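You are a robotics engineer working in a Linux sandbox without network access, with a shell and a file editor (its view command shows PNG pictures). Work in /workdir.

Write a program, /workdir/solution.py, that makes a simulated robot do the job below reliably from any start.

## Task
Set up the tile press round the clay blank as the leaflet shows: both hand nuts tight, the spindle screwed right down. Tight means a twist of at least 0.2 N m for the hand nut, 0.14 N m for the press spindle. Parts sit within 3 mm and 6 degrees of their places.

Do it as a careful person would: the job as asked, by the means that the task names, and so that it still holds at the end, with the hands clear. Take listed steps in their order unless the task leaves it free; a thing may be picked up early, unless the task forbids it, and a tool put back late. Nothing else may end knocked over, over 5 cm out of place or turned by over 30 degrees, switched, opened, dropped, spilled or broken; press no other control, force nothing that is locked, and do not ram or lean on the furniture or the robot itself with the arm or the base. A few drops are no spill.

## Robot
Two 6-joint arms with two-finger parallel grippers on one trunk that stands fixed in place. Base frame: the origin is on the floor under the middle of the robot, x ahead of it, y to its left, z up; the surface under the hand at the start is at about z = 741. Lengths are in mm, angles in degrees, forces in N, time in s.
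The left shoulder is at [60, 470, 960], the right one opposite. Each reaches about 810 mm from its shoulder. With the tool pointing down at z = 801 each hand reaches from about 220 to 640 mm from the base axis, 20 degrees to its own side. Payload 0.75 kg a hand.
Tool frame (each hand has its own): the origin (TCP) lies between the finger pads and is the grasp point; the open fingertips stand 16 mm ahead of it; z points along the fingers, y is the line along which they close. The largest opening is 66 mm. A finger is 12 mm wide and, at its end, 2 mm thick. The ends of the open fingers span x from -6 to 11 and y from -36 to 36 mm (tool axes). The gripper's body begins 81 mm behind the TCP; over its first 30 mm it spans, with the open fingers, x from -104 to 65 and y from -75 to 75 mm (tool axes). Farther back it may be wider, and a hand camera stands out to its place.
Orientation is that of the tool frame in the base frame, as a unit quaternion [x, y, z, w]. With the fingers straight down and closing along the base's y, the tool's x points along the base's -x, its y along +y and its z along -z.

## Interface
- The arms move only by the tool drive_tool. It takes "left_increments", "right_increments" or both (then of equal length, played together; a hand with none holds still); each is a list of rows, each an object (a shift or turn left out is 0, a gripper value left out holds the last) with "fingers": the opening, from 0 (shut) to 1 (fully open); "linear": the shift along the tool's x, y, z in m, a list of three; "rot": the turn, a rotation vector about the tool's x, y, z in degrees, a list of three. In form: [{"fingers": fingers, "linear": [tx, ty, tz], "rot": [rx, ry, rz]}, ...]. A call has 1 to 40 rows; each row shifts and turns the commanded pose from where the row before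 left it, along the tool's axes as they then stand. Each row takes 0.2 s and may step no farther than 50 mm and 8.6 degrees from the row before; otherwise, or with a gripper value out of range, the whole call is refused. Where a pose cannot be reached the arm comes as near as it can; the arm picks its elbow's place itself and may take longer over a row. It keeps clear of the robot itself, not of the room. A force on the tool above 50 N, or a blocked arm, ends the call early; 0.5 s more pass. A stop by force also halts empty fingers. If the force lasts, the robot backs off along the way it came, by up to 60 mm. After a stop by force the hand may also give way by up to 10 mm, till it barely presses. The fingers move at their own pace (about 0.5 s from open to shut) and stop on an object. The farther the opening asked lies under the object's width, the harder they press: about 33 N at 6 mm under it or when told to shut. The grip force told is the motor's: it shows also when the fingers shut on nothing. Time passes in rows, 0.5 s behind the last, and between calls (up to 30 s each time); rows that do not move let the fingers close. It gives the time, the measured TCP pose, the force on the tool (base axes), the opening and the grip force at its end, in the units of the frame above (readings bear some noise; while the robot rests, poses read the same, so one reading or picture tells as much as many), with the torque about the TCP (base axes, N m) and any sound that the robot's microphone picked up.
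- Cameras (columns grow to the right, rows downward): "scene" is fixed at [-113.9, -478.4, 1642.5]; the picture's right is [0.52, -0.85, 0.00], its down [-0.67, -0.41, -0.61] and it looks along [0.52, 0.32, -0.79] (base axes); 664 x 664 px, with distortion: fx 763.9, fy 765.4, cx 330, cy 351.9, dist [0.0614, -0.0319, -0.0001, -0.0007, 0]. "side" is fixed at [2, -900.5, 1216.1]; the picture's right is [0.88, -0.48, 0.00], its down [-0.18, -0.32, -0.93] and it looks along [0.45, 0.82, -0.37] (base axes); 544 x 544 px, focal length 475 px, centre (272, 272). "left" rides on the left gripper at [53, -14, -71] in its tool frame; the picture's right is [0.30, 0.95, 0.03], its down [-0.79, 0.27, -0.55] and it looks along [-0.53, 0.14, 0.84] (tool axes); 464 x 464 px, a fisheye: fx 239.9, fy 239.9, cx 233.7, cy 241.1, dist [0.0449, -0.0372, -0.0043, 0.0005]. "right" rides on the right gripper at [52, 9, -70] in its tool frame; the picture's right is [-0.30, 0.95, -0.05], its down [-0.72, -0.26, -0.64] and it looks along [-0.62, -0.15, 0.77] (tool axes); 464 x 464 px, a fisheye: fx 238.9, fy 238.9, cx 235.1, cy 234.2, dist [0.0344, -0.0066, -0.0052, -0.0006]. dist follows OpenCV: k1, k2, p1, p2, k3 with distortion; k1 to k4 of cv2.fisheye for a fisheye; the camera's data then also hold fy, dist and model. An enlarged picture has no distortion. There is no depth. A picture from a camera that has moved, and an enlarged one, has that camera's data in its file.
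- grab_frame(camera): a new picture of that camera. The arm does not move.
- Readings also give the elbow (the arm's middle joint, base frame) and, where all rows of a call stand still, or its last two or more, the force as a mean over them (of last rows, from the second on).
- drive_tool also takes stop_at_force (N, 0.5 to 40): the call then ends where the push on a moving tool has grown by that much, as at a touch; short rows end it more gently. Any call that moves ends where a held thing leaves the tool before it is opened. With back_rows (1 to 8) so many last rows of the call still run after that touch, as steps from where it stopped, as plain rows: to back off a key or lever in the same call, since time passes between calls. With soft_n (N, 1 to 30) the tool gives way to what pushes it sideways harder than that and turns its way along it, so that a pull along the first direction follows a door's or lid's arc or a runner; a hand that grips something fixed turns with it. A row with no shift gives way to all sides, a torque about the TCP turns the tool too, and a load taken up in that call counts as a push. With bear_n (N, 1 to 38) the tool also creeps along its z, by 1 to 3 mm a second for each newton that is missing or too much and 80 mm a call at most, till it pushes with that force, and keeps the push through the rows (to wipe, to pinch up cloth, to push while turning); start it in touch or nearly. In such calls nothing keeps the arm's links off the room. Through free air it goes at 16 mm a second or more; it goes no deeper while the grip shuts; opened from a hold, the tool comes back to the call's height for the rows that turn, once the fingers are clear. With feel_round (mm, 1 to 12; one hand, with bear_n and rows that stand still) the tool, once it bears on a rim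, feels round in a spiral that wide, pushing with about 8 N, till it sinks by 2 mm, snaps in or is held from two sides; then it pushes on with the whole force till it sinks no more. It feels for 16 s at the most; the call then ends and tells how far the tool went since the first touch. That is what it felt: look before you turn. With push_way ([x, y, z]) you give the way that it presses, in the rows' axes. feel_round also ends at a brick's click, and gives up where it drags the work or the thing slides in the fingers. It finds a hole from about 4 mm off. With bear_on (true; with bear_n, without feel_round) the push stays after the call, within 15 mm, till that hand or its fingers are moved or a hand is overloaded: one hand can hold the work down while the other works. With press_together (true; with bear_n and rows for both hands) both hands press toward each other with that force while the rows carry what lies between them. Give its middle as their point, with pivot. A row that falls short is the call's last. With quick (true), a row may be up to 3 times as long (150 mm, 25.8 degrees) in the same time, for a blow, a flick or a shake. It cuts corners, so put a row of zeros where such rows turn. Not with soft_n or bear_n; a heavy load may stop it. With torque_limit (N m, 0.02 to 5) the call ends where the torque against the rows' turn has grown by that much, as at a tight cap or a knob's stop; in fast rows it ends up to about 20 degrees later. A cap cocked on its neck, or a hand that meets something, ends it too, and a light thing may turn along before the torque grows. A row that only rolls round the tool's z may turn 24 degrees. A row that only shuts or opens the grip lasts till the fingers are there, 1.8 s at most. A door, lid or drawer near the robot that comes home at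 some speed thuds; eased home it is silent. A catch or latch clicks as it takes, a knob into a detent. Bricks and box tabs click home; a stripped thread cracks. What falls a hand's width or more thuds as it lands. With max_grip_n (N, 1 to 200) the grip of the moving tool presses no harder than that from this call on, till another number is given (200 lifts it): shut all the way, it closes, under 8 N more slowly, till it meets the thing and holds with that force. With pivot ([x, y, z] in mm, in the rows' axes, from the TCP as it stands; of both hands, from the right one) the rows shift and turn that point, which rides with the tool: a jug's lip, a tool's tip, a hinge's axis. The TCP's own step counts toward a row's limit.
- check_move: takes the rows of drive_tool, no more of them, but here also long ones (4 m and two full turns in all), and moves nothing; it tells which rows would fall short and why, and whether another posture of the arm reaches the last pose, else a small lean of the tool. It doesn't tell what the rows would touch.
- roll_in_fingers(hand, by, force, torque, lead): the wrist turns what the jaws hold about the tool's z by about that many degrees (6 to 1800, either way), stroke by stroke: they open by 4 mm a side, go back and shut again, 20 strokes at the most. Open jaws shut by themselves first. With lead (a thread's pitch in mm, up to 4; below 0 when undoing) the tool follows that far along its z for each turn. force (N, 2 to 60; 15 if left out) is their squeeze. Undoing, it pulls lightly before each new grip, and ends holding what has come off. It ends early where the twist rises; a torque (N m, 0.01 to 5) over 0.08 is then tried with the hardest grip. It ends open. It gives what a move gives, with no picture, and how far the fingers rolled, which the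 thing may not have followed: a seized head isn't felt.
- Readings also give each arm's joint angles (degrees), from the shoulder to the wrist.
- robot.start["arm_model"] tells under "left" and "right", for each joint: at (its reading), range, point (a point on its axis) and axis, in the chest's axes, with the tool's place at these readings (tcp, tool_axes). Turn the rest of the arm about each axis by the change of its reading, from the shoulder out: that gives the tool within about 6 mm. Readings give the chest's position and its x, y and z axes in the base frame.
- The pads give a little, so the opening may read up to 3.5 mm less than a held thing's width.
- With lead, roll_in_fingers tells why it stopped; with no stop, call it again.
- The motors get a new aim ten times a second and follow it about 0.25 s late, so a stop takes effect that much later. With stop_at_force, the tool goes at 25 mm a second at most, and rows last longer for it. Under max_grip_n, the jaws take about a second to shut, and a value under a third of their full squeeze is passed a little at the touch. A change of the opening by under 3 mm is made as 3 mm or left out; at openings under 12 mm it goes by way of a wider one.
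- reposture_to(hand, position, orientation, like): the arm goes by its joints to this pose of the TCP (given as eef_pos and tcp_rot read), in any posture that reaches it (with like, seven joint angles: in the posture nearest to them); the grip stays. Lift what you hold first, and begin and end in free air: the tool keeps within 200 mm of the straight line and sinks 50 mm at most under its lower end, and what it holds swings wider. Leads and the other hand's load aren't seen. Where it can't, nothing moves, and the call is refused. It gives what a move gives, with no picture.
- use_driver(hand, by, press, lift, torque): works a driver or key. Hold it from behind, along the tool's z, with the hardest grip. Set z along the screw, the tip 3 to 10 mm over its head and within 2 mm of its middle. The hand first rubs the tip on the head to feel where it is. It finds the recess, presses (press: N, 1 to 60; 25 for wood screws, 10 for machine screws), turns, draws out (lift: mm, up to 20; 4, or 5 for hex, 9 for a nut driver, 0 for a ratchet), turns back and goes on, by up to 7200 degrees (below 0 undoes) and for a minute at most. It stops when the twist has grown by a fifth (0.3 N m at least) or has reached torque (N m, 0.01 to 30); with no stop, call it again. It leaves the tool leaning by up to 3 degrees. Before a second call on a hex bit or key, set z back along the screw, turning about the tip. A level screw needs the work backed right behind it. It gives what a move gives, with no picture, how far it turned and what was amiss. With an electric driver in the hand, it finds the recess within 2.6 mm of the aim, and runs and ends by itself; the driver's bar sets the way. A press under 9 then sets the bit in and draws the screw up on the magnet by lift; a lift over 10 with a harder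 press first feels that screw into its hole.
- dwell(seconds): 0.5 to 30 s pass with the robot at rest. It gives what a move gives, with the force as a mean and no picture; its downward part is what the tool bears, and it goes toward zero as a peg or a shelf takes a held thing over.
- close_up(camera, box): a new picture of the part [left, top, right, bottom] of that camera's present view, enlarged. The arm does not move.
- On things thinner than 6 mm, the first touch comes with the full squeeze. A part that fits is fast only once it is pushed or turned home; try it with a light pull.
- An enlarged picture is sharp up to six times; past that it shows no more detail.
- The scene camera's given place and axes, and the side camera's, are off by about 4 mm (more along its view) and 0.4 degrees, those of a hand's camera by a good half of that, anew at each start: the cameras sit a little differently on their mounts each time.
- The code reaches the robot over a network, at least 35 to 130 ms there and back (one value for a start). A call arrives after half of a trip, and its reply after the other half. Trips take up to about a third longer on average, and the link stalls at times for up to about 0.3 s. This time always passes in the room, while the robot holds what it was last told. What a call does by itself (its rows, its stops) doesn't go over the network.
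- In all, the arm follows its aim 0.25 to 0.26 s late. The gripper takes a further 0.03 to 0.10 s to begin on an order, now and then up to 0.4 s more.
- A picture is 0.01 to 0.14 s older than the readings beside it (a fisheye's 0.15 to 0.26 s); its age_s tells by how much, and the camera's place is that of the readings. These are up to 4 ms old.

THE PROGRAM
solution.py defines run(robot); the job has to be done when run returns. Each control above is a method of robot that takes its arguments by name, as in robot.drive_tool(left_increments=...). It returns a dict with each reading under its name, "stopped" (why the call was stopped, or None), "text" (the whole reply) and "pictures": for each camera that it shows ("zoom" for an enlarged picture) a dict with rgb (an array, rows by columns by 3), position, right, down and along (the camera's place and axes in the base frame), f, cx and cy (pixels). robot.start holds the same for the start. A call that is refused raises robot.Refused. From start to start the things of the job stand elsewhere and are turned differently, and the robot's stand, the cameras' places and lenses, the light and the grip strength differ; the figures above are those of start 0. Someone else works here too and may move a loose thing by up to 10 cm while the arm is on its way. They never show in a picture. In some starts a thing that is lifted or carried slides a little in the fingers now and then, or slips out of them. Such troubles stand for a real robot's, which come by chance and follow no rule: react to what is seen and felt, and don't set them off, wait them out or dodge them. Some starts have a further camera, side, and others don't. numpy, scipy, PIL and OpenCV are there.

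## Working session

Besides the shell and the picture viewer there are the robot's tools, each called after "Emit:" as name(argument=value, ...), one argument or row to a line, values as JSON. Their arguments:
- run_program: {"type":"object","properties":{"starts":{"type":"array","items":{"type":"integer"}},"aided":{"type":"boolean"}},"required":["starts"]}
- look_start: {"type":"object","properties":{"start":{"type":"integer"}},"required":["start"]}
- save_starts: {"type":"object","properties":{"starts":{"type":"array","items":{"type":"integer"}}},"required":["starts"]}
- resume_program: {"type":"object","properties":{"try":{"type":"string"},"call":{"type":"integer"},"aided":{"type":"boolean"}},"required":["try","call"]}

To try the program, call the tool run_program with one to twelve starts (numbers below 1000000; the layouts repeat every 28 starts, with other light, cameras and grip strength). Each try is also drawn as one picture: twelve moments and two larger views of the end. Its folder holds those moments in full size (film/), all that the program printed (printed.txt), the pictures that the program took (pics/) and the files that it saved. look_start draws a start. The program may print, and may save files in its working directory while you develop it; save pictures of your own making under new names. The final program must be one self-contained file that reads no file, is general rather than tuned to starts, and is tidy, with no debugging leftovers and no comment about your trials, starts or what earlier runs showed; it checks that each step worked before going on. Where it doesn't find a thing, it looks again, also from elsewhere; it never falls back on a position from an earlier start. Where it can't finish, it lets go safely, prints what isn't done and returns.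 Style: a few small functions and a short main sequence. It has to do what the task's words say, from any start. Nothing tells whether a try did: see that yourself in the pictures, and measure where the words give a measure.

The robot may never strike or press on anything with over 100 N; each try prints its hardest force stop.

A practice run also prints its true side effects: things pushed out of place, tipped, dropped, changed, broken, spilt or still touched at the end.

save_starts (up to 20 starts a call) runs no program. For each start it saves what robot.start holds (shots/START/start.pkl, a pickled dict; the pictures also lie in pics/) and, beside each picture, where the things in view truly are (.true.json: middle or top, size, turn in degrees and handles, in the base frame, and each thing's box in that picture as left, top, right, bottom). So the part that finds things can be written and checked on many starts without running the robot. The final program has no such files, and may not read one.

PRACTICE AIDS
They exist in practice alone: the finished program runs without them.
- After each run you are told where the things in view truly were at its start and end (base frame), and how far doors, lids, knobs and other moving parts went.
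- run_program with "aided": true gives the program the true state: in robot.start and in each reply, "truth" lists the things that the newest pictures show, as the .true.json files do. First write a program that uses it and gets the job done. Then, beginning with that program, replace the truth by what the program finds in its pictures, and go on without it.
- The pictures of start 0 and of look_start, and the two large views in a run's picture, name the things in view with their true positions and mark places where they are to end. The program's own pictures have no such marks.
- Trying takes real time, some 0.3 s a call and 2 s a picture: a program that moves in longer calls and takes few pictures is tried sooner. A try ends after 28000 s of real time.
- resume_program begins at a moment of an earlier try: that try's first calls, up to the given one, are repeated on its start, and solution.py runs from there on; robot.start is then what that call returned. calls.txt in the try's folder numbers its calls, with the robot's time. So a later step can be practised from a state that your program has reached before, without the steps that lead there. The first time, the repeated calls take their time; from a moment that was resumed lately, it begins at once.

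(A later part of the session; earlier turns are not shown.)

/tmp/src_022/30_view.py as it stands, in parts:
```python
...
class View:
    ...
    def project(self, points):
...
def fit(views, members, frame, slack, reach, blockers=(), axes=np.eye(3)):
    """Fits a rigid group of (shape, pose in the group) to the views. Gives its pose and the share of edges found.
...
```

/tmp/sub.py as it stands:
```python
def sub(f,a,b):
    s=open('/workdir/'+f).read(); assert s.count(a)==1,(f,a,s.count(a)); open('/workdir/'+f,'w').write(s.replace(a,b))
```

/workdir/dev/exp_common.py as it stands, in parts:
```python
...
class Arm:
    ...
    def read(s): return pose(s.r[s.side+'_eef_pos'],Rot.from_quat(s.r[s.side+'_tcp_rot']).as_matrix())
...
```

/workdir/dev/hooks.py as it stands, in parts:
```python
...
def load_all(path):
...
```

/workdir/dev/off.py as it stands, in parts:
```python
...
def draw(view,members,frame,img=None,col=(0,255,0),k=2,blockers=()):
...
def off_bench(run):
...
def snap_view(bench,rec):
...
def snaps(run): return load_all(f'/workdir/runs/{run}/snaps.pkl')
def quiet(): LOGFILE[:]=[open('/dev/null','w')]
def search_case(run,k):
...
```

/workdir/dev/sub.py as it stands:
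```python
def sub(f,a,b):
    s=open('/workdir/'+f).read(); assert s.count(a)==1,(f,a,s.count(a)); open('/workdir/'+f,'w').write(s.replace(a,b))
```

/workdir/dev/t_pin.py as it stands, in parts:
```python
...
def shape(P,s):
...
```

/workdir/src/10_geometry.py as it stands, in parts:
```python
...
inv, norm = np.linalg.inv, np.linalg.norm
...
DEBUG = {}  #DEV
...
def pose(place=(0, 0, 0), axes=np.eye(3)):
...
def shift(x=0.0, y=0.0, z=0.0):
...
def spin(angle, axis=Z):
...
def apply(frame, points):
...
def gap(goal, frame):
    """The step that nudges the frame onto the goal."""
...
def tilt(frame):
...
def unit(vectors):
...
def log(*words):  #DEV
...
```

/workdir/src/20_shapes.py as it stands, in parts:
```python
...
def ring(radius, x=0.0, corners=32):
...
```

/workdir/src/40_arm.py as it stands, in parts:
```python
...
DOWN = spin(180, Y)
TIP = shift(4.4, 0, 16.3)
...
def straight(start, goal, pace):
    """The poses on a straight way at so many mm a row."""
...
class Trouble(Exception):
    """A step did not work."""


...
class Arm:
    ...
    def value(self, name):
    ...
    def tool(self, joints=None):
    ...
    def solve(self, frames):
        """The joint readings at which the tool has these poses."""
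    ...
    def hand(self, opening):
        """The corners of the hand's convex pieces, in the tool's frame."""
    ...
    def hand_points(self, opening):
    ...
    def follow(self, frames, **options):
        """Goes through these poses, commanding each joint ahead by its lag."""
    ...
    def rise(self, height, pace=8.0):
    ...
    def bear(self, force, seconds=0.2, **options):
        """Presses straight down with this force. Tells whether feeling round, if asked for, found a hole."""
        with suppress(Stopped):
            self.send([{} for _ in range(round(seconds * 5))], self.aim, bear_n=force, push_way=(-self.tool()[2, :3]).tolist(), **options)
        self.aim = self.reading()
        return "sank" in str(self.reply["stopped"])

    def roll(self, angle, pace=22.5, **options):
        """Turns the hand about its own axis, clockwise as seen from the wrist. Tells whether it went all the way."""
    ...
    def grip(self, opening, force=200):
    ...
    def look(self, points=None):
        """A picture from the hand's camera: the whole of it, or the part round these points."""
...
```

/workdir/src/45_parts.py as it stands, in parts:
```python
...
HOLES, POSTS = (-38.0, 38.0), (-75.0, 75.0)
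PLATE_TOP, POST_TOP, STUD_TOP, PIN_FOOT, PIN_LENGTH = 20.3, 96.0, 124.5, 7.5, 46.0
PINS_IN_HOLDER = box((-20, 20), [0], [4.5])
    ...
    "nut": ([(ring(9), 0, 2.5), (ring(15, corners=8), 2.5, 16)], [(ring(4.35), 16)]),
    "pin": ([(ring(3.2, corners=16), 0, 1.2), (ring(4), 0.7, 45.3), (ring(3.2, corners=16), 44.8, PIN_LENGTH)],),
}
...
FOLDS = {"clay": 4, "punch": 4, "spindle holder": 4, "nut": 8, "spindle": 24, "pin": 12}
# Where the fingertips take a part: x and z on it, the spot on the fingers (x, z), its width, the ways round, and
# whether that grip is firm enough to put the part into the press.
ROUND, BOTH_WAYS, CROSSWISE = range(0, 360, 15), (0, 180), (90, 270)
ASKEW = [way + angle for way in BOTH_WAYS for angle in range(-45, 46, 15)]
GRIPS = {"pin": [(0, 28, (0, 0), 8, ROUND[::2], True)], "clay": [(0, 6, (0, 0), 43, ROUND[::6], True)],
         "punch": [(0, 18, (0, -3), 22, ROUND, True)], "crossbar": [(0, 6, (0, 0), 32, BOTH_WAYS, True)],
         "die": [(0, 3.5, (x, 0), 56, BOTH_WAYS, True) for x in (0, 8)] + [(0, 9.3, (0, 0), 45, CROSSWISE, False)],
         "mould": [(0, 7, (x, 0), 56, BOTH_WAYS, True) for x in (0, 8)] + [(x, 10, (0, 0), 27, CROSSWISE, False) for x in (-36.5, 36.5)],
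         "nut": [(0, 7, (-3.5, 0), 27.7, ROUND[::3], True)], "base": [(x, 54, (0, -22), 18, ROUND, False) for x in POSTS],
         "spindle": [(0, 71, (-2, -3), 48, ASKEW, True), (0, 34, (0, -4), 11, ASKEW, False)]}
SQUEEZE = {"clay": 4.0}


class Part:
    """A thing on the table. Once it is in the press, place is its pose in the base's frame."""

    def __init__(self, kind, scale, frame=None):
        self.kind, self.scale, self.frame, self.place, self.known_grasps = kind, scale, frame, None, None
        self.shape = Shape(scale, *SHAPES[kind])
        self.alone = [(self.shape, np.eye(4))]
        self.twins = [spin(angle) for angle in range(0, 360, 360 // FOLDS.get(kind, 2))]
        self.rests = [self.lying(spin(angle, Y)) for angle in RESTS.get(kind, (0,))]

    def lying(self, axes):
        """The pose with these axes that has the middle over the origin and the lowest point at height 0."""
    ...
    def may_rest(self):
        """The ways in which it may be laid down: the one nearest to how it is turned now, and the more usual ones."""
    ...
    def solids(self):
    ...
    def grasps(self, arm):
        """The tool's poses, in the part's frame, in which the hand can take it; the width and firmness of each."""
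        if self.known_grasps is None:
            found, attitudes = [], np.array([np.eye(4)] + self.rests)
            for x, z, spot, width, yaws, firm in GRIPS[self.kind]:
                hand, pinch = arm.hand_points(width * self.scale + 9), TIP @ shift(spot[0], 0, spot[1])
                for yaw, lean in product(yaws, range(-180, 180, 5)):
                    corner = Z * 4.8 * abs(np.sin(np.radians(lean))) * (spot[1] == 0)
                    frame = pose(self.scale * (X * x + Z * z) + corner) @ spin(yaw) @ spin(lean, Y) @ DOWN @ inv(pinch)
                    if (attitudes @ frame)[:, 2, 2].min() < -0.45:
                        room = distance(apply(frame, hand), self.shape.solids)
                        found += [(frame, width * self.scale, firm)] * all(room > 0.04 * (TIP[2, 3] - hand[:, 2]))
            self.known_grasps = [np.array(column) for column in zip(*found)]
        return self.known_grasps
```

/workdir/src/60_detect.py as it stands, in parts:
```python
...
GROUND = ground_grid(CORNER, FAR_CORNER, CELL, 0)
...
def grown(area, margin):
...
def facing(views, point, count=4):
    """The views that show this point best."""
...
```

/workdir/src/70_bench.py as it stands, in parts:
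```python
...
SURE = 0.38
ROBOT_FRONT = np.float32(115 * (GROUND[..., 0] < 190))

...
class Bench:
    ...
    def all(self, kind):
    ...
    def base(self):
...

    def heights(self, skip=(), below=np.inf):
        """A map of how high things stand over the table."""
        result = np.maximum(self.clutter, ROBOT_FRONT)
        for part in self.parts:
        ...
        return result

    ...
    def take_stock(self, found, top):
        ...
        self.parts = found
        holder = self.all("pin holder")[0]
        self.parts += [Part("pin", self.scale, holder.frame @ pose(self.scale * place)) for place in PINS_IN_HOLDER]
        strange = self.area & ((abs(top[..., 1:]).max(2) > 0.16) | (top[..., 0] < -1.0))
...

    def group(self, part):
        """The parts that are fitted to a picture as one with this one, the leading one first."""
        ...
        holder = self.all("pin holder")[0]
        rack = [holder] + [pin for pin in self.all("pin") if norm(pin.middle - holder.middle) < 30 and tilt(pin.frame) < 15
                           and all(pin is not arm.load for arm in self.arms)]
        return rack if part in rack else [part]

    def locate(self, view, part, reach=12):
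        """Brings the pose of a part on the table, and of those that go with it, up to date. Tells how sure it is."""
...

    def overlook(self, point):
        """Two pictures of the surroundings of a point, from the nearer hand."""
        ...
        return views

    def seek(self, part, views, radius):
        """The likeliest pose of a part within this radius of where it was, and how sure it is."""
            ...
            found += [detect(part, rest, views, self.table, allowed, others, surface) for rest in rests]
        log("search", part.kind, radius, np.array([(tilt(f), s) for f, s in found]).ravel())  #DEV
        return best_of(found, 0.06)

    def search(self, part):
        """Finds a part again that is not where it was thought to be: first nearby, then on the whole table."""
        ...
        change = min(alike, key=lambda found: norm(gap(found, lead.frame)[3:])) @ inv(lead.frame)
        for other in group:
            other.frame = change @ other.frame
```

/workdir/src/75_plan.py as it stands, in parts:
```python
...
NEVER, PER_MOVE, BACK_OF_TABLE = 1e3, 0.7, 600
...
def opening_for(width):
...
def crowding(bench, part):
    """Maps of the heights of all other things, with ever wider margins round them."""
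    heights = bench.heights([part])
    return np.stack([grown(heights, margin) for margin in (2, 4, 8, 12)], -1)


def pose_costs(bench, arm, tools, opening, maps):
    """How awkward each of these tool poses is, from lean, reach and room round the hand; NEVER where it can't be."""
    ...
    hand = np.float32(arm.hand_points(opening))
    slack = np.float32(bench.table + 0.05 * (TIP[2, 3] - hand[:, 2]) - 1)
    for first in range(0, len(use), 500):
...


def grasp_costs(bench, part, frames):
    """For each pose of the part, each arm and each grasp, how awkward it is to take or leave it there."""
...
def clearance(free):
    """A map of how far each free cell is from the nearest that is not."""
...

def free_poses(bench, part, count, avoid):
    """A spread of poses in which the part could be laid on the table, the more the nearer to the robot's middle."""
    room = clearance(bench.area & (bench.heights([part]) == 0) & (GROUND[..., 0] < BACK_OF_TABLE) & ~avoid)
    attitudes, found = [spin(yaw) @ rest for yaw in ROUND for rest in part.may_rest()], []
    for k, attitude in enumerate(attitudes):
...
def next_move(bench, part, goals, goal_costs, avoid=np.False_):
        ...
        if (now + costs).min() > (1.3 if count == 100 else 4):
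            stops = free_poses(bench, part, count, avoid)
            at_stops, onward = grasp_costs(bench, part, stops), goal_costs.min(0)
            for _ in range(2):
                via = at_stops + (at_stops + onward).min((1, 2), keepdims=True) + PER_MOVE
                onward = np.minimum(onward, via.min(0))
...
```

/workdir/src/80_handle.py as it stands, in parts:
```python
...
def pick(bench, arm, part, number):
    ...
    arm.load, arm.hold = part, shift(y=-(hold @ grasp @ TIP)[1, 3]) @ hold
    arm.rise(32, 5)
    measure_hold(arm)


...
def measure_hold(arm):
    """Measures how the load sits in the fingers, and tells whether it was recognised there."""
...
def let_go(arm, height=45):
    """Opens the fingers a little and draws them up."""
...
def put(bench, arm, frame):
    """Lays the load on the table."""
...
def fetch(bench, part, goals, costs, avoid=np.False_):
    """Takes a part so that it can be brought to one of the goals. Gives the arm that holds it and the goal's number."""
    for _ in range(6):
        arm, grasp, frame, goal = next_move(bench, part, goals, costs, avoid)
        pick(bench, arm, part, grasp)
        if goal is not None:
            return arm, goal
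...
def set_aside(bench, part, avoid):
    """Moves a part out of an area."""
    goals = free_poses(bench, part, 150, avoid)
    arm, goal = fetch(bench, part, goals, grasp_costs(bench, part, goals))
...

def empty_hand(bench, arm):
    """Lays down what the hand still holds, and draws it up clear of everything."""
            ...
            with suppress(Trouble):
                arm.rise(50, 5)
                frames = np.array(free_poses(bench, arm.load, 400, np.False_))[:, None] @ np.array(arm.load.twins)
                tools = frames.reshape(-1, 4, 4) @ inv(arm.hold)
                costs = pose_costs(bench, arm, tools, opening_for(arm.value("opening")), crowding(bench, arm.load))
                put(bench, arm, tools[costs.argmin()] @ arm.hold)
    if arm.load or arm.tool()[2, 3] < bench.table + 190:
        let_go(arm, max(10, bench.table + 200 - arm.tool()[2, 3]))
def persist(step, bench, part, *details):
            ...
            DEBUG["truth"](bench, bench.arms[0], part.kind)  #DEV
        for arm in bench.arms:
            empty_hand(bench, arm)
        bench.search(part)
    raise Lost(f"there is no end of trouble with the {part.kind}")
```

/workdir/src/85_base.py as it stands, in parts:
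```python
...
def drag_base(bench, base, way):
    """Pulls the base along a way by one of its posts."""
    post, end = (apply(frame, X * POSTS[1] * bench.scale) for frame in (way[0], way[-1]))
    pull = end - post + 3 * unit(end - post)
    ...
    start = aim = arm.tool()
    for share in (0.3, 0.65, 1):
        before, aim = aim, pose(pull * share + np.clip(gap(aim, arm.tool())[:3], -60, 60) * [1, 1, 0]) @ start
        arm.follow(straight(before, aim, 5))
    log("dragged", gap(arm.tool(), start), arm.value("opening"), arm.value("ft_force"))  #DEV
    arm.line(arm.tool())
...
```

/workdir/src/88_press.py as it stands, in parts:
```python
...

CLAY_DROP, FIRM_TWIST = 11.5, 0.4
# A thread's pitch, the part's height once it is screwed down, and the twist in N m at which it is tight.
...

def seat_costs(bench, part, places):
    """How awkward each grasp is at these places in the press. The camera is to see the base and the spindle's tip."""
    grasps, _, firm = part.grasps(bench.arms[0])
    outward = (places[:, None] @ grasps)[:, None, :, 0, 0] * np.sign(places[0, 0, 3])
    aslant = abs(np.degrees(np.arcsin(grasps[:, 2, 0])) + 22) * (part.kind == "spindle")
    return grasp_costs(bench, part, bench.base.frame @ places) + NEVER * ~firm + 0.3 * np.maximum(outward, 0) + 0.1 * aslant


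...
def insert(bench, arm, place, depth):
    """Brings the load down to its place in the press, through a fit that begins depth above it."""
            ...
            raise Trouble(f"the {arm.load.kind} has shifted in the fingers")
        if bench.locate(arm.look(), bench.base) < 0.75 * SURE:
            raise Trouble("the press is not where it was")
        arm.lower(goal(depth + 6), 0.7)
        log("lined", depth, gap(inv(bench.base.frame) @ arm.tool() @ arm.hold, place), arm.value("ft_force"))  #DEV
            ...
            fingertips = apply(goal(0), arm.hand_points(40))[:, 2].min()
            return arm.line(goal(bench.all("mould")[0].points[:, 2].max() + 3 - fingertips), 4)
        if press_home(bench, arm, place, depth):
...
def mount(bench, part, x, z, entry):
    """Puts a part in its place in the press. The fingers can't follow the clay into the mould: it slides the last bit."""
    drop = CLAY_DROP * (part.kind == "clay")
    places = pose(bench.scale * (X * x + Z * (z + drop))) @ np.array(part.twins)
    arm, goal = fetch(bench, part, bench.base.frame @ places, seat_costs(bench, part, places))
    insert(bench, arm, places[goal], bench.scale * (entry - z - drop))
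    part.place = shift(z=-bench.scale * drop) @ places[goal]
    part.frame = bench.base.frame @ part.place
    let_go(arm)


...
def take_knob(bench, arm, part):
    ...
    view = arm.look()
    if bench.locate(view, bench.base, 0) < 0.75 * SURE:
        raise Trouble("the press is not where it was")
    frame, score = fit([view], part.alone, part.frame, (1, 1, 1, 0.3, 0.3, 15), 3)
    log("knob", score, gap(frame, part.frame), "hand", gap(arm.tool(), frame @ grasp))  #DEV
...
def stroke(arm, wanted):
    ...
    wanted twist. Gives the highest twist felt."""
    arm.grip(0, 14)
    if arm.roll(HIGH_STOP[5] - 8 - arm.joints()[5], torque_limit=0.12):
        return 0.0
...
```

```bash
cd /workdir && cat dev/x_drop.py; for s in 22 27 14 4 50 55; do echo "== $s"; grep ' pin\|OVER\|GIVEN\|Lost' runs/024_start$s/log.txt | grep -v 'found\|hold pin' | cut -c1-150 | tail -14; done
```

```text
def run(robot):
    bench=Bench(robot); dev_begin(bench); DEBUG['search_truth']=1
    bench.survey(); dev_mark(bench,'survey'); rng=np.random.default_rng(int(bench.base.middle[0]*100))
    def drop(bench,part,h,over):
        goals=free_poses(bench,part,150,np.False_)
        if part.kind=='pin': goals=[g for g in goals if tilt(g)<1]
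        arm,g=fetch(bench,part,goals,grasp_costs(bench,part,goals))
        fr=goals[g]
        if over:
            c=[p for p in bench.parts if p is not part and p.kind in('base','crossbar','die','mould','pin holder') and norm((p.middle-arm.shoulder)[:2])<600]
            if c:
                o=c[rng.integers(len(c))]; q=apply(o.frame,[rng.uniform(-30,30),rng.choice([-1,1])*rng.uniform(.4,1.2)*o.shape.points[:,1].max(),0]); fr=pose((q-apply(fr,part.shape.middle))*[1,1,0])@fr; log('OVER',o.kind)
        bench.travel(arm,shift(z=h)@fr@inv(arm.hold))
        part.frame=arm.tool()@arm.hold; arm.load=None; op=(float(arm.value('opening'))+6)/66
        if over: arm.grip(op*66)
        else:
            d=unit(np.array([420,0,0])-arm.tool()[:3,3]*[1,1,0])*36; l=(arm.aim[:3,:3].T@d/1000)
            arm.send([{'linear':(-l).tolist()}]*2+[{}]+[{'linear':l.tolist()}]+[{'linear':l.tolist(),'fingers':op}]*2,pose(d)@arm.aim)
        log('DROPPED',part.kind,h,over); robot.dwell(seconds=1); dev_truth(bench,arm,part.kind)
        empty_hand(bench,arm); bench.search(part); log('FOUND',part.middle,tilt(part.frame))
    for kind,i,h,over in (('nut',0,60,0),('nut',1,140,0),('punch',0,100,0),('clay',0,60,1),('pin',0,60,0),('nut',0,60,1),('crossbar',0,60,1)):
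        try:
            persist(drop,bench,bench.all(kind)[i],h,over)
            if kind=='pin': persist(assemble,bench,bench.all(kind)[i],*STEPS[0][1:])
        except Exception: log('EXC',traceback.format_exc()[-300:])
== 22
493 locate pin 0.41 [ 0.08  1.08 -0.54  0.   -0.01  2.24]
493 pick pin off [-0.17  0.26 -2.14  0.08  0.36  2.35]
494 TROUBLE the fingers did not get hold of the pin
494    TRUTH guide pin [293.0, 313.0, 761.0] 85.0 0 [739.0, 782.0] {}
494    TRUTH guide pin [343.0, 69.0, 738.0] -132.0 90 [734.0, 742.0] {}
510 search pin 170 0.53
510 plan pin 1000.02 now 1000.0 direct 1000.02 arm 0 goal [425.05 216.58 745.41] lean 114.92 9.44 w 7.5
510 TROUBLE no hand can bring the pin to its place
510    TRUTH guide pin [293.0, 313.0, 761.0] 85.0 0 [739.0, 782.0] {}
510    TRUTH guide pin [343.0, 69.0, 738.0] -132.0 90 [734.0, 742.0] {}
529 search pin 170 0.52
    raise Lost(f"there is no end of trouble with the {part.kind}")
<run_path>.Lost: there is no end of trouble with the pin
577 OVER crossbar
== 27
482 search pin 170 0.59
482 plan pin 1000.03 now 1000.0 direct 1000.03 arm 0 goal [465.49 173.26 756.94] lean 100.0 9.94 w 7.72
482 TROUBLE no hand can bring the pin to its place
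482    TRUTH guide pin [323.0, 219.0, 776.0] -112.0 0 [754.0, 798.0] {}
482    TRUTH guide pin [391.0, 272.0, 753.0] -6.0 90 [747.0, 758.0] {}
501 search pin 170 0.6
501 plan pin 1000.03 now 1000.0 direct 1000.03 arm 0 goal [465.49 173.26 756.94] lean 100.05 9.94 w 7.72
501 TROUBLE no hand can bring the pin to its place
501    TRUTH guide pin [323.0, 219.0, 776.0] -112.0 0 [754.0, 798.0] {}
501    TRUTH guide pin [391.0, 272.0, 753.0] -6.0 90 [747.0, 758.0] {}
520 search pin 170 0.62
    raise Lost(f"there is no end of trouble with the {part.kind}")
<run_path>.Lost: there is no end of trouble with the pin
561 OVER crossbar
== 14
397 plan pin 1000.23 now 1000.0 direct 1000.23 arm 1 goal [402.71 -54.21 746.44] lean 96.37 4.97 w 7.94
397 TROUBLE no hand can bring the pin to its place
397    TRUTH guide pin [288.0, 76.0, 765.0] 19.0 0 [742.0, 788.0] {}
397    TRUTH guide pin [282.0, 228.0, 741.0] -149.0 90 [736.0, 747.0] {}
417 search pin 170 0.57
417 plan pin 1000.23 now 1000.0 direct 1000.23 arm 1 goal [402.71 -54.21 746.44] lean 114.57 4.97 w 7.94
417 TROUBLE no hand can bring the pin to its place
417    TRUTH guide pin [288.0, 76.0, 765.0] 19.0 0 [742.0, 788.0] {}
417    TRUTH guide pin [282.0, 228.0, 741.0] -149.0 90 [736.0, 747.0] {}
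438 search pin 170 0.5
    raise Lost(f"there is no end of trouble with the {part.kind}")
<run_path>.Lost: there is no end of trouble with the pin
465 OVER pin holder
589 OVER base
== 4
451 search pin 170 0.49
451 plan pin 1.88 now 0.01 direct 1000.01 arm 0 via [324.17 251.24 737.71] lean 4.97 5.0 w 7.53
462 locate pin 0.35 [ 0.28  1.06 -0.55 -0.01 -0.01  0.89]
462 TROUBLE the pin is not where it was
462    TRUTH guide pin [254.0, 240.0, 761.0] -127.0 0 [740.0, 783.0] {}
462    TRUTH guide pin [340.0, 343.0, 739.0] 133.0 90 [734.0, 744.0] {}
477 search pin 170 0.45
477 plan pin 0.56 now 0.46 direct 0.56 arm 0 goal [426.4   22.34 740.66] lean 12.47 15.16 w 7.53
489 locate pin 0.6 [ 3.45  3.52  0.15 -0.   -0.02 -5.6 ]
492 locate pin 0.56 [ 0.65  0.15 -0.81  0.01  0.01  0.78]
495 locate pin 0.53 [-0.69 -0.72 -2.14  0.01  0.    0.99]
495 pick pin off [-0.95 -0.48 -2.49  0.37 -0.03  1.21]
520 mounted pin 0.7 [-0.51 -0.38  0.13 -0.91  0.25  0.24]
548 OVER crossbar
== 50
588 plan pin 0.05 now 0.03 direct 0.05 arm 0 goal [426.1  216.75 743.39] lean 9.97 9.77 w 7.49
599 locate pin 0.18 [  6.67 -10.69  -0.12   0.03   0.01   2.55]
599 TROUBLE the pin is not where it was
616 search pin 170 0.58
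616 plan pin 1000.03 now 1000.0 direct 1000.03 arm 0 goal [426.1  216.75 743.39] lean 100.01 9.77 w 7.49
616 TROUBLE no hand can bring the pin to its place
635 search pin 170 0.49
635 plan pin 0.03 now 0.0 direct 0.03 arm 0 goal [426.1  216.75 743.39] lean 3.74 9.77 w 7.49
647 locate pin 0.3 [11.79  7.47  0.37  0.   -0.    0.34]
647 TROUBLE the pin is not where it was
661 search pin 170 0.56
    raise Lost(f"there is no end of trouble with the {part.kind}")
<run_path>.Lost: there is no end of trouble with the pin
682 OVER base
== 55
385 search pin 170 0.6
385 plan pin 1000.03 now 1000.0 direct 1000.03 arm 0 goal [466.12 173.6  756.89] lean 103.17 9.97 w 7.73
385 TROUBLE no hand can bring the pin to its place
385    TRUTH guide pin [323.0, 217.0, 776.0] -112.0 0 [754.0, 798.0] {}
385    TRUTH guide pin [309.0, 74.0, 753.0] 50.0 90 [748.0, 758.0] {}
404 search pin 170 0.7
404 plan pin 1000.03 now 1000.0 direct 1000.03 arm 0 goal [466.12 173.6  756.89] lean 100.04 9.97 w 7.73
404 TROUBLE no hand can bring the pin to its place
404    TRUTH guide pin [323.0, 217.0, 776.0] -112.0 0 [754.0, 798.0] {}
404    TRUTH guide pin [309.0, 74.0, 753.0] 50.0 90 [748.0, 758.0] {}
421 search pin 170 0.68
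    raise Lost(f"there is no end of trouble with the {part.kind}")
<run_path>.Lost: there is no end of trouble with the pin
446 OVER crossbar
```

```bash
cd /workdir && python3 - <<'E'
exec(open('dev/sub.py').read())
sub('src/45_parts.py','[(ring(3.2, corners=16), 0, 1.2), (ring(4), 0.7, 45.3), (ring(3.2, corners=16), 44.8, PIN_LENGTH)]','[(ring(2.9), 0, 0.8), (ring(4), 0.6, 44.8), (ring(2.9), 45.2, PIN_LENGTH)]')
E
cat > /tmp/t.py <<'E'
exec(open('/workdir/dev/off.py').read()); quiet()
ims=[]
for s in (22,4,50):
    run=f'024_start{s}'
    for r in snaps(run):
        if r['tag']=='locate pin':
            b=off_bench(run); v=snap_view(b,r); p=[p for p in b.all('pin') if tilt(p.frame)>45]
            if p:
                c=v.project(p[0].middle)[0]; im=draw(v,p[0].alone,p[0].frame,k=2); ims.append(cv2.getRectSubPix(im,(300,300),(int(c[0]*2),int(c[1]*2))))
ims=(ims+[0*ims[0]]*6)[:6]
for s in (22,27,14,4,50,55):
    run=f'024_start{s}'; S=load_all(f'/workdir/runs/{run}/searches.pkl')
    k=[i for i,q in enumerate(S) if q['state']['parts'][q['part']][0]=='pin'][0]
    b,p,views,truth=search_case(run,k); T=[t for t in truth if t['name']=='guide pin' and t['tilt']>45]
    print(s,k,p.middle,[t['centre'] for t in T])
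    for v in views:
        c=v.project(T[0]['centre'] if T else p.middle)[0]; im=draw(v,[],p.frame,k=3); ims.append(cv2.getRectSubPix(im,(300,300),(int(c[0]*3),int(c[1]*3))))
cv2.imwrite('/tmp/m.png',np.vstack([np.hstack(ims[i:i+6]) for i in range(0,18,6)]))
E
python3 /tmp/t.py
```

```text
22 5 [349.57  61.62 818.03] [[343.0, 69.0, 738.0]]
27 5 [394.05 240.61 828.96] [[391.0, 272.0, 753.0]]
14 4 [290.18 221.46 823.63] [[282.0, 228.0, 741.0]]
4 6 [364.36 312.64 817.41] [[340.0, 343.0, 739.0]]
50 8 [397.17  76.46 816.59] []
55 4 [319.16  75.42 829.66] [[309.0, 74.0, 753.0]]
```

View /tmp/m.png

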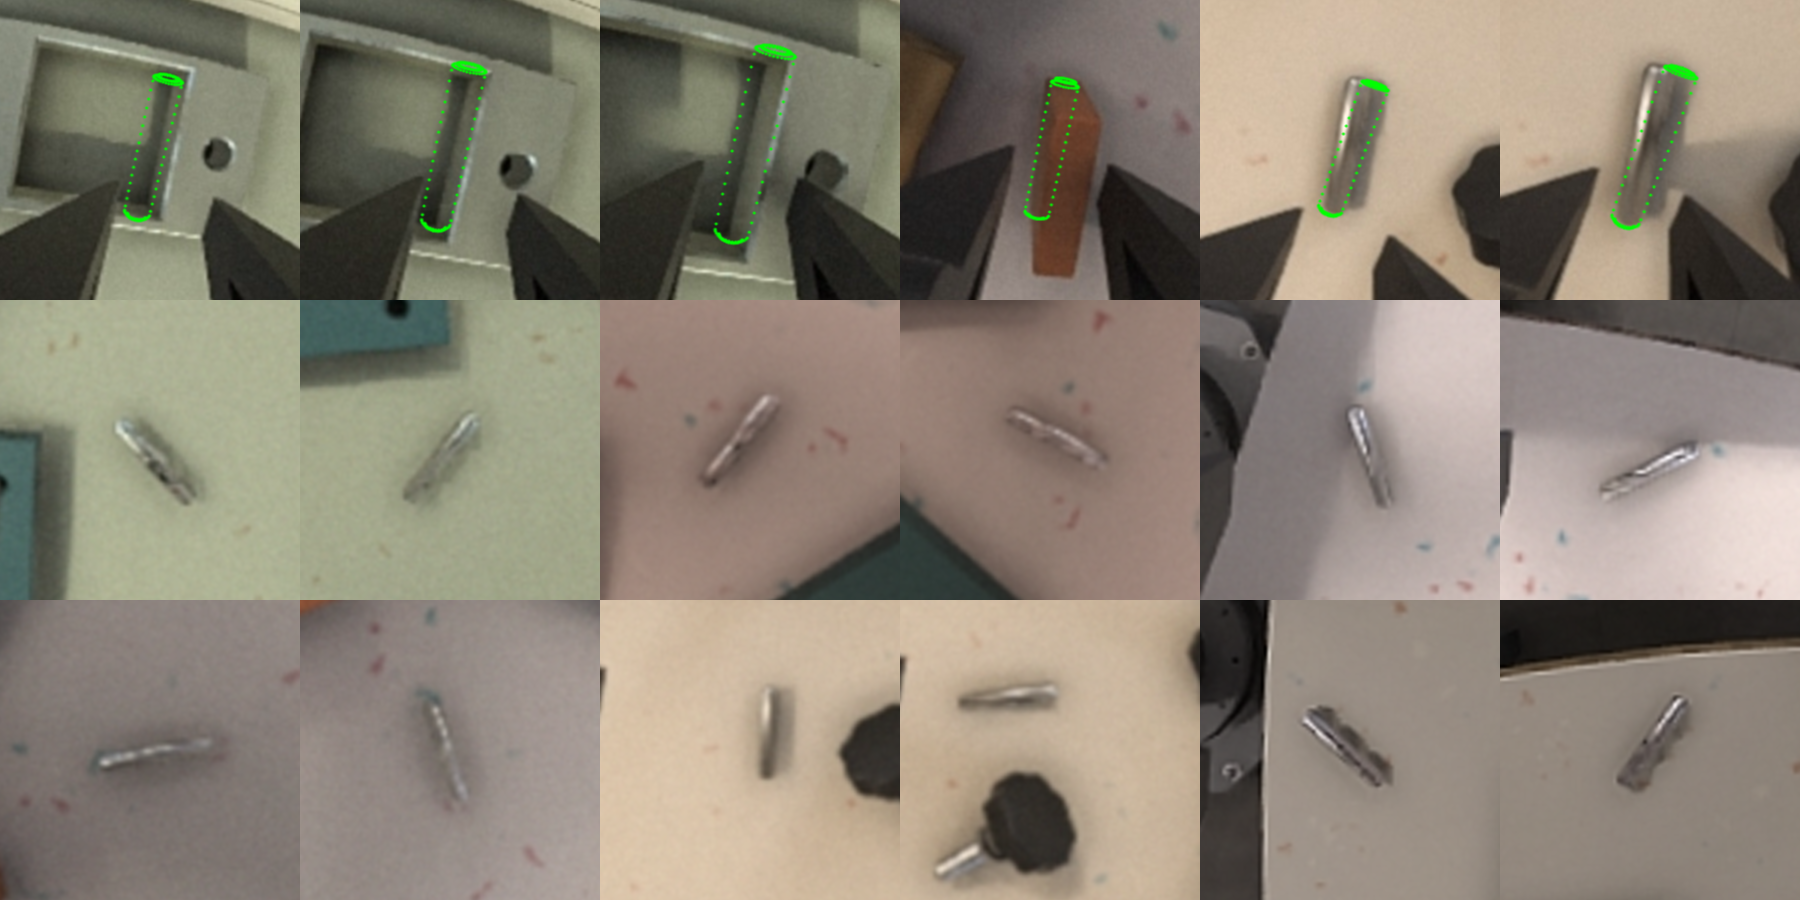

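```bash
cd /workdir && python3 - <<'E'
exec(open('dev/sub.py').read())
sub('src/45_parts.py','[(ring(2.9), 0, 0.8), (ring(4), 0.6, 44.8), (ring(2.9), 45.2, PIN_LENGTH)]','[(ring(4, corners=20), 0.4, 44.8), (ring(2.9, corners=20), 45.2, PIN_LENGTH)]')
sub('src/45_parts.py','''# Where the fingertips take a part: x and z on it, the spot on the fingers (x, z), its width, the ways round, and
# whether that grip is firm enough to put the part into the press.''','''# Where the fingers take a part: x and z on it, the pose of that spot from the fingertips, its width, the ways round,
# and whether that grip is firm enough to put the part into the press.''')
sub('src/45_parts.py','''GRIPS = {"pin": [(0, 28, (0, 0), 8, ROUND[::2], True)], "clay": [(0, 6, (0, 0), 43, ROUND[::6], True)],
         "punch": [(0, 18, (0, -3), 22, ROUND, True)], "crossbar": [(0, 6, (0, 0), 32, BOTH_WAYS, True)],
         "die": [(0, 3.5, (x, 0), 56, BOTH_WAYS, True) for x in (0, 8)] + [(0, 9.3, (0, 0), 45, CROSSWISE, False)],
         "mould": [(0, 7, (x, 0), 56, BOTH_WAYS, True) for x in (0, 8)] + [(x, 10, (0, 0), 27, CROSSWISE, False) for x in (-36.5, 36.5)],
         "nut": [(0, 7, (-3.5, 0), 27.7, ROUND[::3], True)], "base": [(x, 54, (0, -22), 18, ROUND, False) for x in POSTS],
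         "spindle": [(0, 71, (-2, -3), 48, ASKEW, True), (0, 34, (0, -4), 11, ASKEW, False)]}
''','''GRIPS = {
    "pin": [(0, 28, shift(), 8, ROUND[::2], True)],
    "clay": [(0, 3.8, shift(), 43, ROUND[::6], True)],
    "punch": [(0, 18, shift(z=-3), 22, ROUND, True)],
    "crossbar": [(0, 6, shift(), 32, BOTH_WAYS, True)] + [(0, 7, spin(cant, X), 32, BOTH_WAYS, False) for cant in (-13, 13)],
    "die": [(0, 3.5, shift(x), 56, BOTH_WAYS, True) for x in (0, 8)] + [(0, 9.3, shift(), 45, CROSSWISE, False)],
    "mould": [(0, 7, shift(x), 56, BOTH_WAYS, True) for x in (0, 8)] + [(x, 10, shift(), 27, CROSSWISE, False) for x in (-36.5, 36.5)],
    "nut": [(0, 7, shift(-3.5), 27.7, ROUND[::3], True)],
    "base": [(x, 54, shift(z=-22), 18, ROUND, False) for x in POSTS],
    "spindle": [(0, 71, shift(-2, 0, -3), 48, ASKEW, True), (0, 32, shift(z=-4), 11, ASKEW, False)],
}
''')
sub('src/45_parts.py','arm.hand_points(width * self.scale + 9), TIP @ shift(spot[0], 0, spot[1])','arm.hand_points(width * self.scale + 9), TIP @ spot')
sub('src/45_parts.py','(spot[1] == 0)','(spot[2, 3] == 0)')
sub('src/45_parts.py','''    """A thing on the table. Once it is in the press, place is its pose in the base's frame."""
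''','''    """A thing on the table. Once it is in the press, place is its pose in the base's frame.
    Nests are poses in a hole or on a stud into which it may fall by itself."""
''')
sub('src/45_parts.py','''self.place, self.known_grasps = kind, scale, frame, None, None''','''self.place, self.nests, self.known_grasps = kind, scale, frame, None, {}, None''')
sub('src/40_arm.py','''    """A step did not work."""
''','''    """A step did not work. Astray are further things that have to be found anew."""

    def __init__(self, why, *astray):
        super().__init__(why)
        self.astray = astray
''')
# the stand
sub('src/70_bench.py','ROBOT_FRONT = np.float32(115 * (GROUND[..., 0] < 190))','STAND_FRONT, STAND_TOP = 180, 835')
sub('src/70_bench.py','np.maximum(self.clutter, ROBOT_FRONT)','np.maximum(self.clutter, self.stand(0))')
sub('src/70_bench.py','''    def heights(self''','''    def stand(self, margin):
        """A map of how high the robot's own stand rises over the table."""
        return np.float32((STAND_TOP + margin - self.table) * (GROUND[..., 0] < STAND_FRONT + margin))

    def heights(self''')
sub('src/75_plan.py','''    return np.stack([grown(heights, margin) for margin in (2, 4, 8, 12)], -1)''','''    return np.stack([np.maximum(grown(heights, margin), bench.stand(room)) for margin, room in ((2, 0), (4, 10), (8, 16), (12, 22))], -1)''')
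sub('src/75_plan.py','slack = np.float32(bench.table + 0.05 * (TIP[2, 3] - hand[:, 2]) - 1)','slack = np.float32(bench.table + 0.04 * (TIP[2, 3] - hand[:, 2]) - 1)')
sub('src/75_plan.py','keepdims=True) + PER_MOVE','keepdims=True) + PER_MOVE * (5 if part.kind == "pin" else 1)')
# search
sub('src/70_bench.py','''        log("search", part.kind''','''        for nest in part.nests.values():
            near, blockers = facing(views, nest[:3, 3]), self.solids([part])
            score = fit(near, part.alone, nest, (1, 1, 2, 1, 1, 10), 3, blockers)[1] if near else 0
            found.append((nest, score * (1.3 if part.kind == "pin" else 0.8)))
        log("search", part.kind''')
sub('src/70_bench.py','''    def overlook(self''','''    def watch_press(self, view, reach=12):
        if self.locate(view, self.base, reach) < 0.75 * SURE:
            raise Trouble("the press is not where it was", self.base)

    def overlook(self''')
sub('src/70_bench.py','''        rack = [holder] + [pin for pin in self.all("pin") if norm(pin.middle - holder.middle) < 30 and tilt(pin.frame) < 15
                           and all(pin is not arm.load for arm in self.arms)]
''','''        rack = [holder] + [pin for pin in self.all("pin") if "taken from" not in pin.nests]
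''')
sub('src/70_bench.py','''        holder = self.all("pin holder")[0]
        rack = [holder] + [pin''','''        rack = self.all("pin holder") + [pin''')
sub('src/70_bench.py','''        for other in group:
            other.frame = change @ other.frame
''','''        for other in group:
            other.frame = change @ other.frame
        if frame is lead.nests.get("taken from"):
            del lead.nests["taken from"]
''')
sub('src/80_handle.py','''    arm.rise(32, 5)
    measure_hold(arm)
''','''    if len(bench.group(part)) > 1:
        part.nests["taken from"] = part.frame
    arm.rise(32, 5)
''')
sub('src/80_handle.py','''def empty_hand(bench, arm):''','''def lay_down(bench, arm):
    """Lays the load on any free spot: the way it usually lies, or else with the hand upright."""
    part = arm.load
    arm.rise(50, 5)
    for rests in (part.may_rest(), [part.lying(DOWN @ pose(axes=arm.hold[:3, :3]))]):
        frames = np.reshape(free_poses(bench, part, 400, rests), (-1, 1, 4, 4)) @ np.array(part.twins)
        tools = frames.reshape(-1, 4, 4) @ inv(arm.hold)
        costs = pose_costs(bench, arm, tools, opening_for(arm.value("opening")), crowding(bench, part))
        if costs.min(initial=NEVER) < NEVER:
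            return put(bench, arm, tools[costs.argmin()] @ arm.hold)


def empty_hand(bench, arm):''')
sub('src/80_handle.py','''                arm.rise(50, 5)
                frames = np.array(free_poses(bench, arm.load, 400, np.False_))[:, None] @ np.array(arm.load.twins)
                tools = frames.reshape(-1, 4, 4) @ inv(arm.hold)
                costs = pose_costs(bench, arm, tools, opening_for(arm.value("opening")), crowding(bench, arm.load))
                put(bench, arm, tools[costs.argmin()] @ arm.hold)
''','''                lay_down(bench, arm)
''')
sub('src/80_handle.py','goals = free_poses(bench, part, 150, avoid)','goals = free_poses(bench, part, 150, part.may_rest(), avoid)')
sub('src/75_plan.py','def free_poses(bench, part, count, avoid):','def free_poses(bench, part, count, rests, avoid=np.False_):')
sub('src/75_plan.py','for rest in part.may_rest()], []','for rest in rests], []')
sub('src/75_plan.py','stops = free_poses(bench, part, count, avoid)','stops = free_poses(bench, part, count, part.may_rest(), avoid)')
sub('src/75_plan.py','room = clearance(bench.area & (bench.heights','room = clearance(~grown(~bench.area, 14) & (bench.heights')
sub('src/80_handle.py','''    for _ in range(6):
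        try:
            return step(bench, part, *details)
''','''    astray = []
    for _ in range(7):
        try:
            for thing in dict.fromkeys(astray):
                for arm in bench.arms:
                    empty_hand(bench, arm)
                bench.search(thing)
            return step(bench, part, *details)
''')
sub('src/80_handle.py','''        for arm in bench.arms:
            empty_hand(bench, arm)
        bench.search(part)
    raise''','''            astray = [*trouble.astray, part]
    raise''')
# drag
sub('src/85_base.py','''    """Pulls the base along a way by one of its posts."""
''','''    """Pulls the base along a way by one of its posts, unless it no longer stands where that way begins."""
    if norm(gap(way[0], base.frame)) > 15:
        return
''')
sub('src/85_base.py','''    for share in (0.3, 0.65, 1):
        before, aim = aim, pose(pull * share + np.clip(gap(aim, arm.tool())[:3], -60, 60) * [1, 1, 0]) @ start
        arm.follow(straight(before, aim, 5))
''','''    with suppress(Stopped):
        for share in (0.3, 0.65, 1):
            lag = gap(aim, arm.tool())[:3] * [1, 1, 0]
            before, aim = aim, pose(pull * share + unit(lag) * min(norm(lag), 45)) @ start
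            arm.follow(straight(before, aim, 4))
''')
# press
sub('src/88_press.py','''def seat_costs(bench, part, places):
    """How awkward each grasp is at these places in the press. The camera is to see the base and the spindle's tip."""
    grasps, _, firm = part.grasps(bench.arms[0])
    outward = (places[:, None] @ grasps)[:, None, :, 0, 0] * np.sign(places[0, 0, 3])
    aslant = abs(np.degrees(np.arcsin(grasps[:, 2, 0])) + 22) * (part.kind == "spindle")
    return grasp_costs(bench, part, bench.base.frame @ places) + NEVER * ~firm + 0.3 * np.maximum(outward, 0) + 0.1 * aslant
''','''def seat_costs(bench, part, places, depth):
    """How awkward each grasp is at these places in the press. The camera is to see the base and the spindle's tip,
    and the elbow is to stay bent: a stretched arm jerks."""
    grasps, _, firm = part.grasps(bench.arms[0])
    tools = places[:, None] @ grasps
    outward = np.maximum(tools[:, None, :, 0, 0] * np.sign(places[0, 0, 3]), 0)
    aslant = abs(np.degrees(np.arcsin(grasps[:, 2, 0])) + 22) * (part.kind == "spindle")
    above = (bench.base.frame @ shift(z=depth + 10) @ tools).reshape(-1, 4, 4)
    elbows = np.stack([arm.solve(above)[:, 2].reshape(len(places), -1) for arm in bench.arms], 1)
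    stretch = np.interp(elbows, (30, 45, 60), (3, 0.8, 0))
    return grasp_costs(bench, part, bench.base.frame @ places) + NEVER * ~firm + 0.3 * outward + 0.1 * aslant + stretch
''')
sub('src/88_press.py','''        if bench.locate(arm.look(), bench.base) < 0.75 * SURE:
            raise Trouble("the press is not where it was")
''','''        bench.watch_press(arm.look())
''')
sub('src/88_press.py','''    if bench.locate(view, bench.base, 0) < 0.75 * SURE:
        raise Trouble("the press is not where it was")
''','''    bench.watch_press(view, 0)
''')
sub('src/88_press.py','''    bench.locate(arm.look(), bench.base)
    for _ in range(12):''','''    bench.watch_press(arm.look())
    for _ in range(12):''')
sub('src/88_press.py','.max() + 3 - fingertips','.max() + 2 - fingertips')
sub('src/88_press.py','CLAY_DROP, FIRM_TWIST = 11.5, 0.4','CLAY_DROP, FIRM_TWIST = 13.7, 0.4')
sub('src/88_press.py','''    drop = CLAY_DROP * (part.kind == "clay")
    places = pose(bench.scale * (X * x + Z * (z + drop))) @ np.array(part.twins)
    arm, goal = fetch(bench, part, bench.base.frame @ places, seat_costs(bench, part, places))
    insert(bench, arm, places[goal], bench.scale * (entry - z - drop))
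    part.place = shift(z=-bench.scale * drop) @ places[goal]
    part.frame = bench.base.frame @ part.place
    let_go(arm)
''','''    seats = pose(bench.scale * (X * x + Z * z)) @ np.array(part.twins)
    drop = bench.scale * CLAY_DROP * (part.kind == "clay")
    places, depth = shift(z=drop) @ seats, bench.scale * (entry - z) - drop
    fell_in, goal = norm(apply(bench.base.frame @ seats[0], part.shape.middle) - part.middle) < 6, 0
    if not fell_in:
        arm, goal = fetch(bench, part, bench.base.frame @ places, seat_costs(bench, part, places, depth))
        part.nests["seat"] = bench.base.frame @ seats[goal]
        insert(bench, arm, places[goal], depth)
        let_go(arm)
    part.place, part.frame = seats[goal], bench.base.frame @ seats[goal]
''')
sub('src/88_press.py','''    arm.grip(0, 14)
''','''    if arm.grip(0, 14) < 15:
        raise Trouble("the fingers hold nothing to turn")
''')
E
cat > dev/t_pinsearch.py <<'E'
exec(open('/workdir/dev/off.py').read()); quiet()
for s in (22,27,14,4,50,55):
    run=f'024_start{s}'; S=load_all(f'/workdir/runs/{run}/searches.pkl')
    k=[i for i,q in enumerate(S) if q['state']['parts'][q['part']][0]=='pin'][0]
    b,p,views,truth=search_case(run,k); T=[t for t in truth if t['name']=='guide pin' and t['tilt']>45]
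    h=b.all('pin holder')[0]; p.nests={'taken from':h.frame@pose(b.scale*PINS_IN_HOLDER[0]),'seat':b.base.frame@shift(-38*b.scale,0,7)}
    DEBUG['cand']=[]; f,sc=b.seek(p,views,170)
    print(s,[t['centre'] for t in T],apply(f,p.shape.middle),round(sc,2),sorted([(round(c[2],2),round(float(c[3]),2),int(norm(apply(c[1],p.shape.middle)-apply(f,p.shape.middle)))) for c in DEBUG['cand']],key=lambda c:-c[0]*min(1,2*c[1]))[:6].__repr__().replace('np.float64',''))
    o=b.all('pin')[1]
    print('    nests',[round(float(fit(facing(views,n[:3,3]),p.alone,n,(1,1,2,1,1,10),3,b.solids([p,o]))[1]),2) if facing(views,n[:3,3]) else None for n in [*p.nests.values(),o.frame]])
E
python3 dev/t_pinsearch.py; python3 dev/t_sp3.py pin
```

```text
22 [[343.0, 69.0, 738.0]] [346.7   65.93 740.25] 0.41 [((0.48), 0.51, 140), ((0.42), 0.51, 9), ((0.41), 0.62, 0), ((0.36), 0.46, 5), ((0.3), 0.51, 143), ((0.28), 0.54, 5)]
    nests [0.12, 0.22, 0.28]
27 [[391.0, 272.0, 753.0]] [388.52 271.04 751.97] 0.46 [((0.46), 0.7, 0), ((0.43), 0.72, 6), ((0.37), 0.54, 24), ((0.35), 0.76, 6), ((0.34), 0.58, 2), ((0.33), 0.61, 8)]
    nests [0.12, 0.15, 0.46]
14 [[282.0, 228.0, 741.0]] [293.63 228.04 741.93] 0.43 [((0.43), 0.8, 8), ((0.43), 0.6, 0), ((0.43), 0.66, 117), ((0.4), 0.66, 114), ((0.41), 0.48, 144), ((0.39), 0.68, 1)]
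    nests [0.22, 0.29, 0.39]
4 [[340.0, 343.0, 739.0]] [339.64 344.28 737.97] 0.35 [((0.35), 0.61, 0), ((0.32), 0.67, 149), ((0.31), 0.62, 146), ((0.25), 0.6, 23), ((0.23), 0.52, 75), ((0.22), 0.63, 8)]
    nests [0.19, 0.13, 0.76]
50 [] [408.99  55.22 739.74] 0.68 [((0.68), 0.84, 0), ((0.66), 0.72, 4), ((0.61), 0.71, 1), ((0.6), 0.83, 1), ((0.58), 0.51, 3), ((0.52), 0.53, 5)]
    nests [0.13, 0.2, 0.33]
55 [[309.0, 74.0, 753.0]] [333.53 181.53 775.22] 0.75 [((0.64), 0.75, 110), ((0.58), 0.64, 110), ((0.57), 0.75, 110), ((0.56), 0.62, 109), ((0.59), 0.41, 108), ((0.5), 0.47, 114)]
    nests [0.58, 0.06, 0.56]
pin 210 [0.22 0.7  1.34 2.87 7.1 ]
```

```bash
cd /workdir && cat dev/t_plan.py; cat dev/t_det.py
```

```text
exec(open('/workdir/dev/off.py').read())
NAME={'base':'press base','crossbar':'press crossbar','punch':'square punch','mould':'tile mould','clay':'clay blank','die':'flower die','spindle':'press spindle','nut':'hand nut','pin':'guide pin'}
def truth_bench(s):
    rob=types.SimpleNamespace(start=pickle.load(open(f'/workdir/shots/{s}/start.pkl','rb'))); b=Bench(rob); T=things(s)
    t=[t for t in T if t['name']=='press base'][0]; b.scale=t['size'][0]/200; b.table=t['foot_top_z'][0]; b.clutter[:]=0
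    for k in dict.fromkeys(LOOSE+['pin']):
        for t in [t for t in T if t['name']==NAME.get(k,k)]:
            P=Part(k,b.scale); P.frame=shift(*t['centre'][:2],b.table)@spin(t['yaw'])@(shift(z=4.5) if k=='pin' else P.rests[-1 if t['tilt']==90 else 0]); b.parts.append(P)
    lf=[t for t in T if t['name']=='leaflet']; n=turn(Z*((lf[0]['yaw']+90+90)%180-90))[:,0] if lf else X
    front=min((p.points@n).min() for p in b.parts)-15; b.area=GROUND@n>front
    for t in T:
        if t['name'] not in NAME.values() and 'holder' not in t['name']:
            c=np.array(t['corners']) if 'corners' in t else apply(pose(t['centre'])@spin(t.get('yaw',0)),box(*[(-v/2,v/2) for v in t['size']])) if 'size' in t else None
            if c is not None: b.clutter[footprint(c)]=50
    return b
EV=[]
def pick(bench,arm,part,g): EV.append(part.kind[:3]+arm.side[0].upper()+str(int(round(leaning(part.frame@part.known_grasps[0][g])))))
def put(bench,arm,frame): CUR[0].frame=frame; EV[-1]+='>'
CUR=[None]
def persist(step,bench,part,*d):
    CUR[0]=part
    if step is drag_base:
        way=d[0]; post,end=(apply(f,X*POSTS[1]*bench.scale) for f in (way[0],way[-1])); arm,g=drag_grasp(bench,post,end-post+10*unit(end-post)); EV.append(f'D{len(way)-1}{arm.side[0].upper()}{int(leaning(g))}'); part.frame=way[-1]; WAYS.append(way)
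    else: step(bench,part,*d)
def pic(b):
    h=b.heights(); im=np.dstack([np.where(h>0,np.clip(150-h,0,255),230)]*3).astype(np.uint8); im[~b.area]=(120,120,200); return im
if __name__=='__main__':
  quiet(); ims=[]
  for s in map(int,sys.argv[1:]):
    b=truth_bench(s); EV.clear(); WAYS=[]; t0=time.time(); im=pic(b)
    try:
        bring_base_within_reach(b); EV.append('|%.1f'%strain(b,np.array([flat(b.base.middle)]),np.array([flat(b.base.frame[:,0])]))[0])
        for p in b.parts: im[cells(p.shape.visible(p.frame,p.middle+Z*1e4)[0])]=(0,160,0)
        for w in WAYS[:-1]: im[cells(b.base.shape.visible(w[-1],w[-1][:3,3]+Z*1e4)[0])]=(255,0,0)
        for kind,x,z,entry in STEPS:
            part=next((p for p in b.all(kind) if p.place is None),None)
            if part is None: continue
            CUR[0]=part; drop=CLAY_DROP*(kind=='clay'); places=pose(b.scale*(X*x+Z*(z+drop)))@np.array(part.twins)
            try: arm,g=fetch(b,part,b.base.frame@places,seat_costs(b,part,places))
            except Trouble as e: EV.append('!!!'+kind); g=0
            part.place=shift(z=-drop*b.scale)@places[g]; part.frame=b.base.frame@part.place
    except Exception as e: EV.append('!!!'+repr(e)); traceback.print_exc() if not isinstance(e,(Trouble,Lost)) else 0
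    print(s,' '.join(EV),'t%d'%(time.time()-t0),flush=True); im=im[::-1,::-1][40:,70:-70].copy(); cv2.putText(im,str(s),(5,20),0,.7,(0,0,255),2); ims.append(im)
  while len(ims)%4: ims.append(ims[0]*0)
  cv2.imwrite(f'/tmp/v/plan{sys.argv[1]}.png',np.vstack([np.hstack(ims[i:i+4]) for i in range(0,len(ims),4)]))
exec(open('/workdir/dev/off.py').read())
import io
NAME={'base':'press base','crossbar':'press crossbar','punch':'square punch','mould':'tile mould','clay':'clay blank','die':'flower die','spindle':'press spindle','nut':'hand nut','pin':'guide pin'}
def off_survey(p):
    d=pickle.load(open(p,'rb')); b=off_bench(p.split('/')[-2]); V=[]
    for a,k in zip(b.arms,d['brackets']): a.bracket=k
    for q in d['views'][:14]:
        v=View(b.arms[q['side']=='right'],q['pic']); v.joints,v.opening=q['joints'],q['opening']; V.append(v)
    b.tour=lambda t=0:V if t==0 else 1/0; f=io.StringIO(); LOGFILE[:]=[f]
    try: b.survey()
    except ZeroDivisionError: print('MORE TOURS')
    return b,V,f.getvalue(),d['start']
if __name__=='__main__':
  ims=[]
  for p in [p for p in ALLSV if any(a in p for a in sys.argv[1:])]:
    t0=time.time(); b,V,txt,st=off_survey(p); T=st.get('truth') or things(startof(p)%28); o=''
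    for P,l in zip(b.parts,txt.split('\n')[4:-1]):
        e=min([norm(P.middle[:2]-t['centre'][:2]) for t in T if t['name']==NAME.get(P.kind,P.kind)]+[999])
        o+=f" {P.kind[:3]}{l.split()[-1][1:]}{'' if e<12 else ' E%d'%e}{' T%d'%tilt(P.frame) if tilt(P.frame)>3 else ''}"
    print(startof(p),'s %.3f/%.3f dz %.1f'%(b.scale,T[0]['size'][0]/200,b.table-T[0]['foot_top_z'][0]),o,'t%d'%(time.time()-t0),flush=True)
    top=top_view(V,b.table); im=np.clip(np.exp(top@inv(np.array([[1/3,1,0],[1/3,-1,1],[1/3,0,-1]])))*200,0,255).astype(np.uint8)[...,::-1].copy(); im[~b.area,2]=255; im[b.clutter>0,0]=255
    for P in b.parts: im[cells(P.shape.visible(P.frame,P.middle+Z*1e4)[0])]=(0,255,0)
    ims.append(im[::-1,::-1])
  mont(ims,f'/tmp/v/a{sys.argv[1]}.png',3,600)
```

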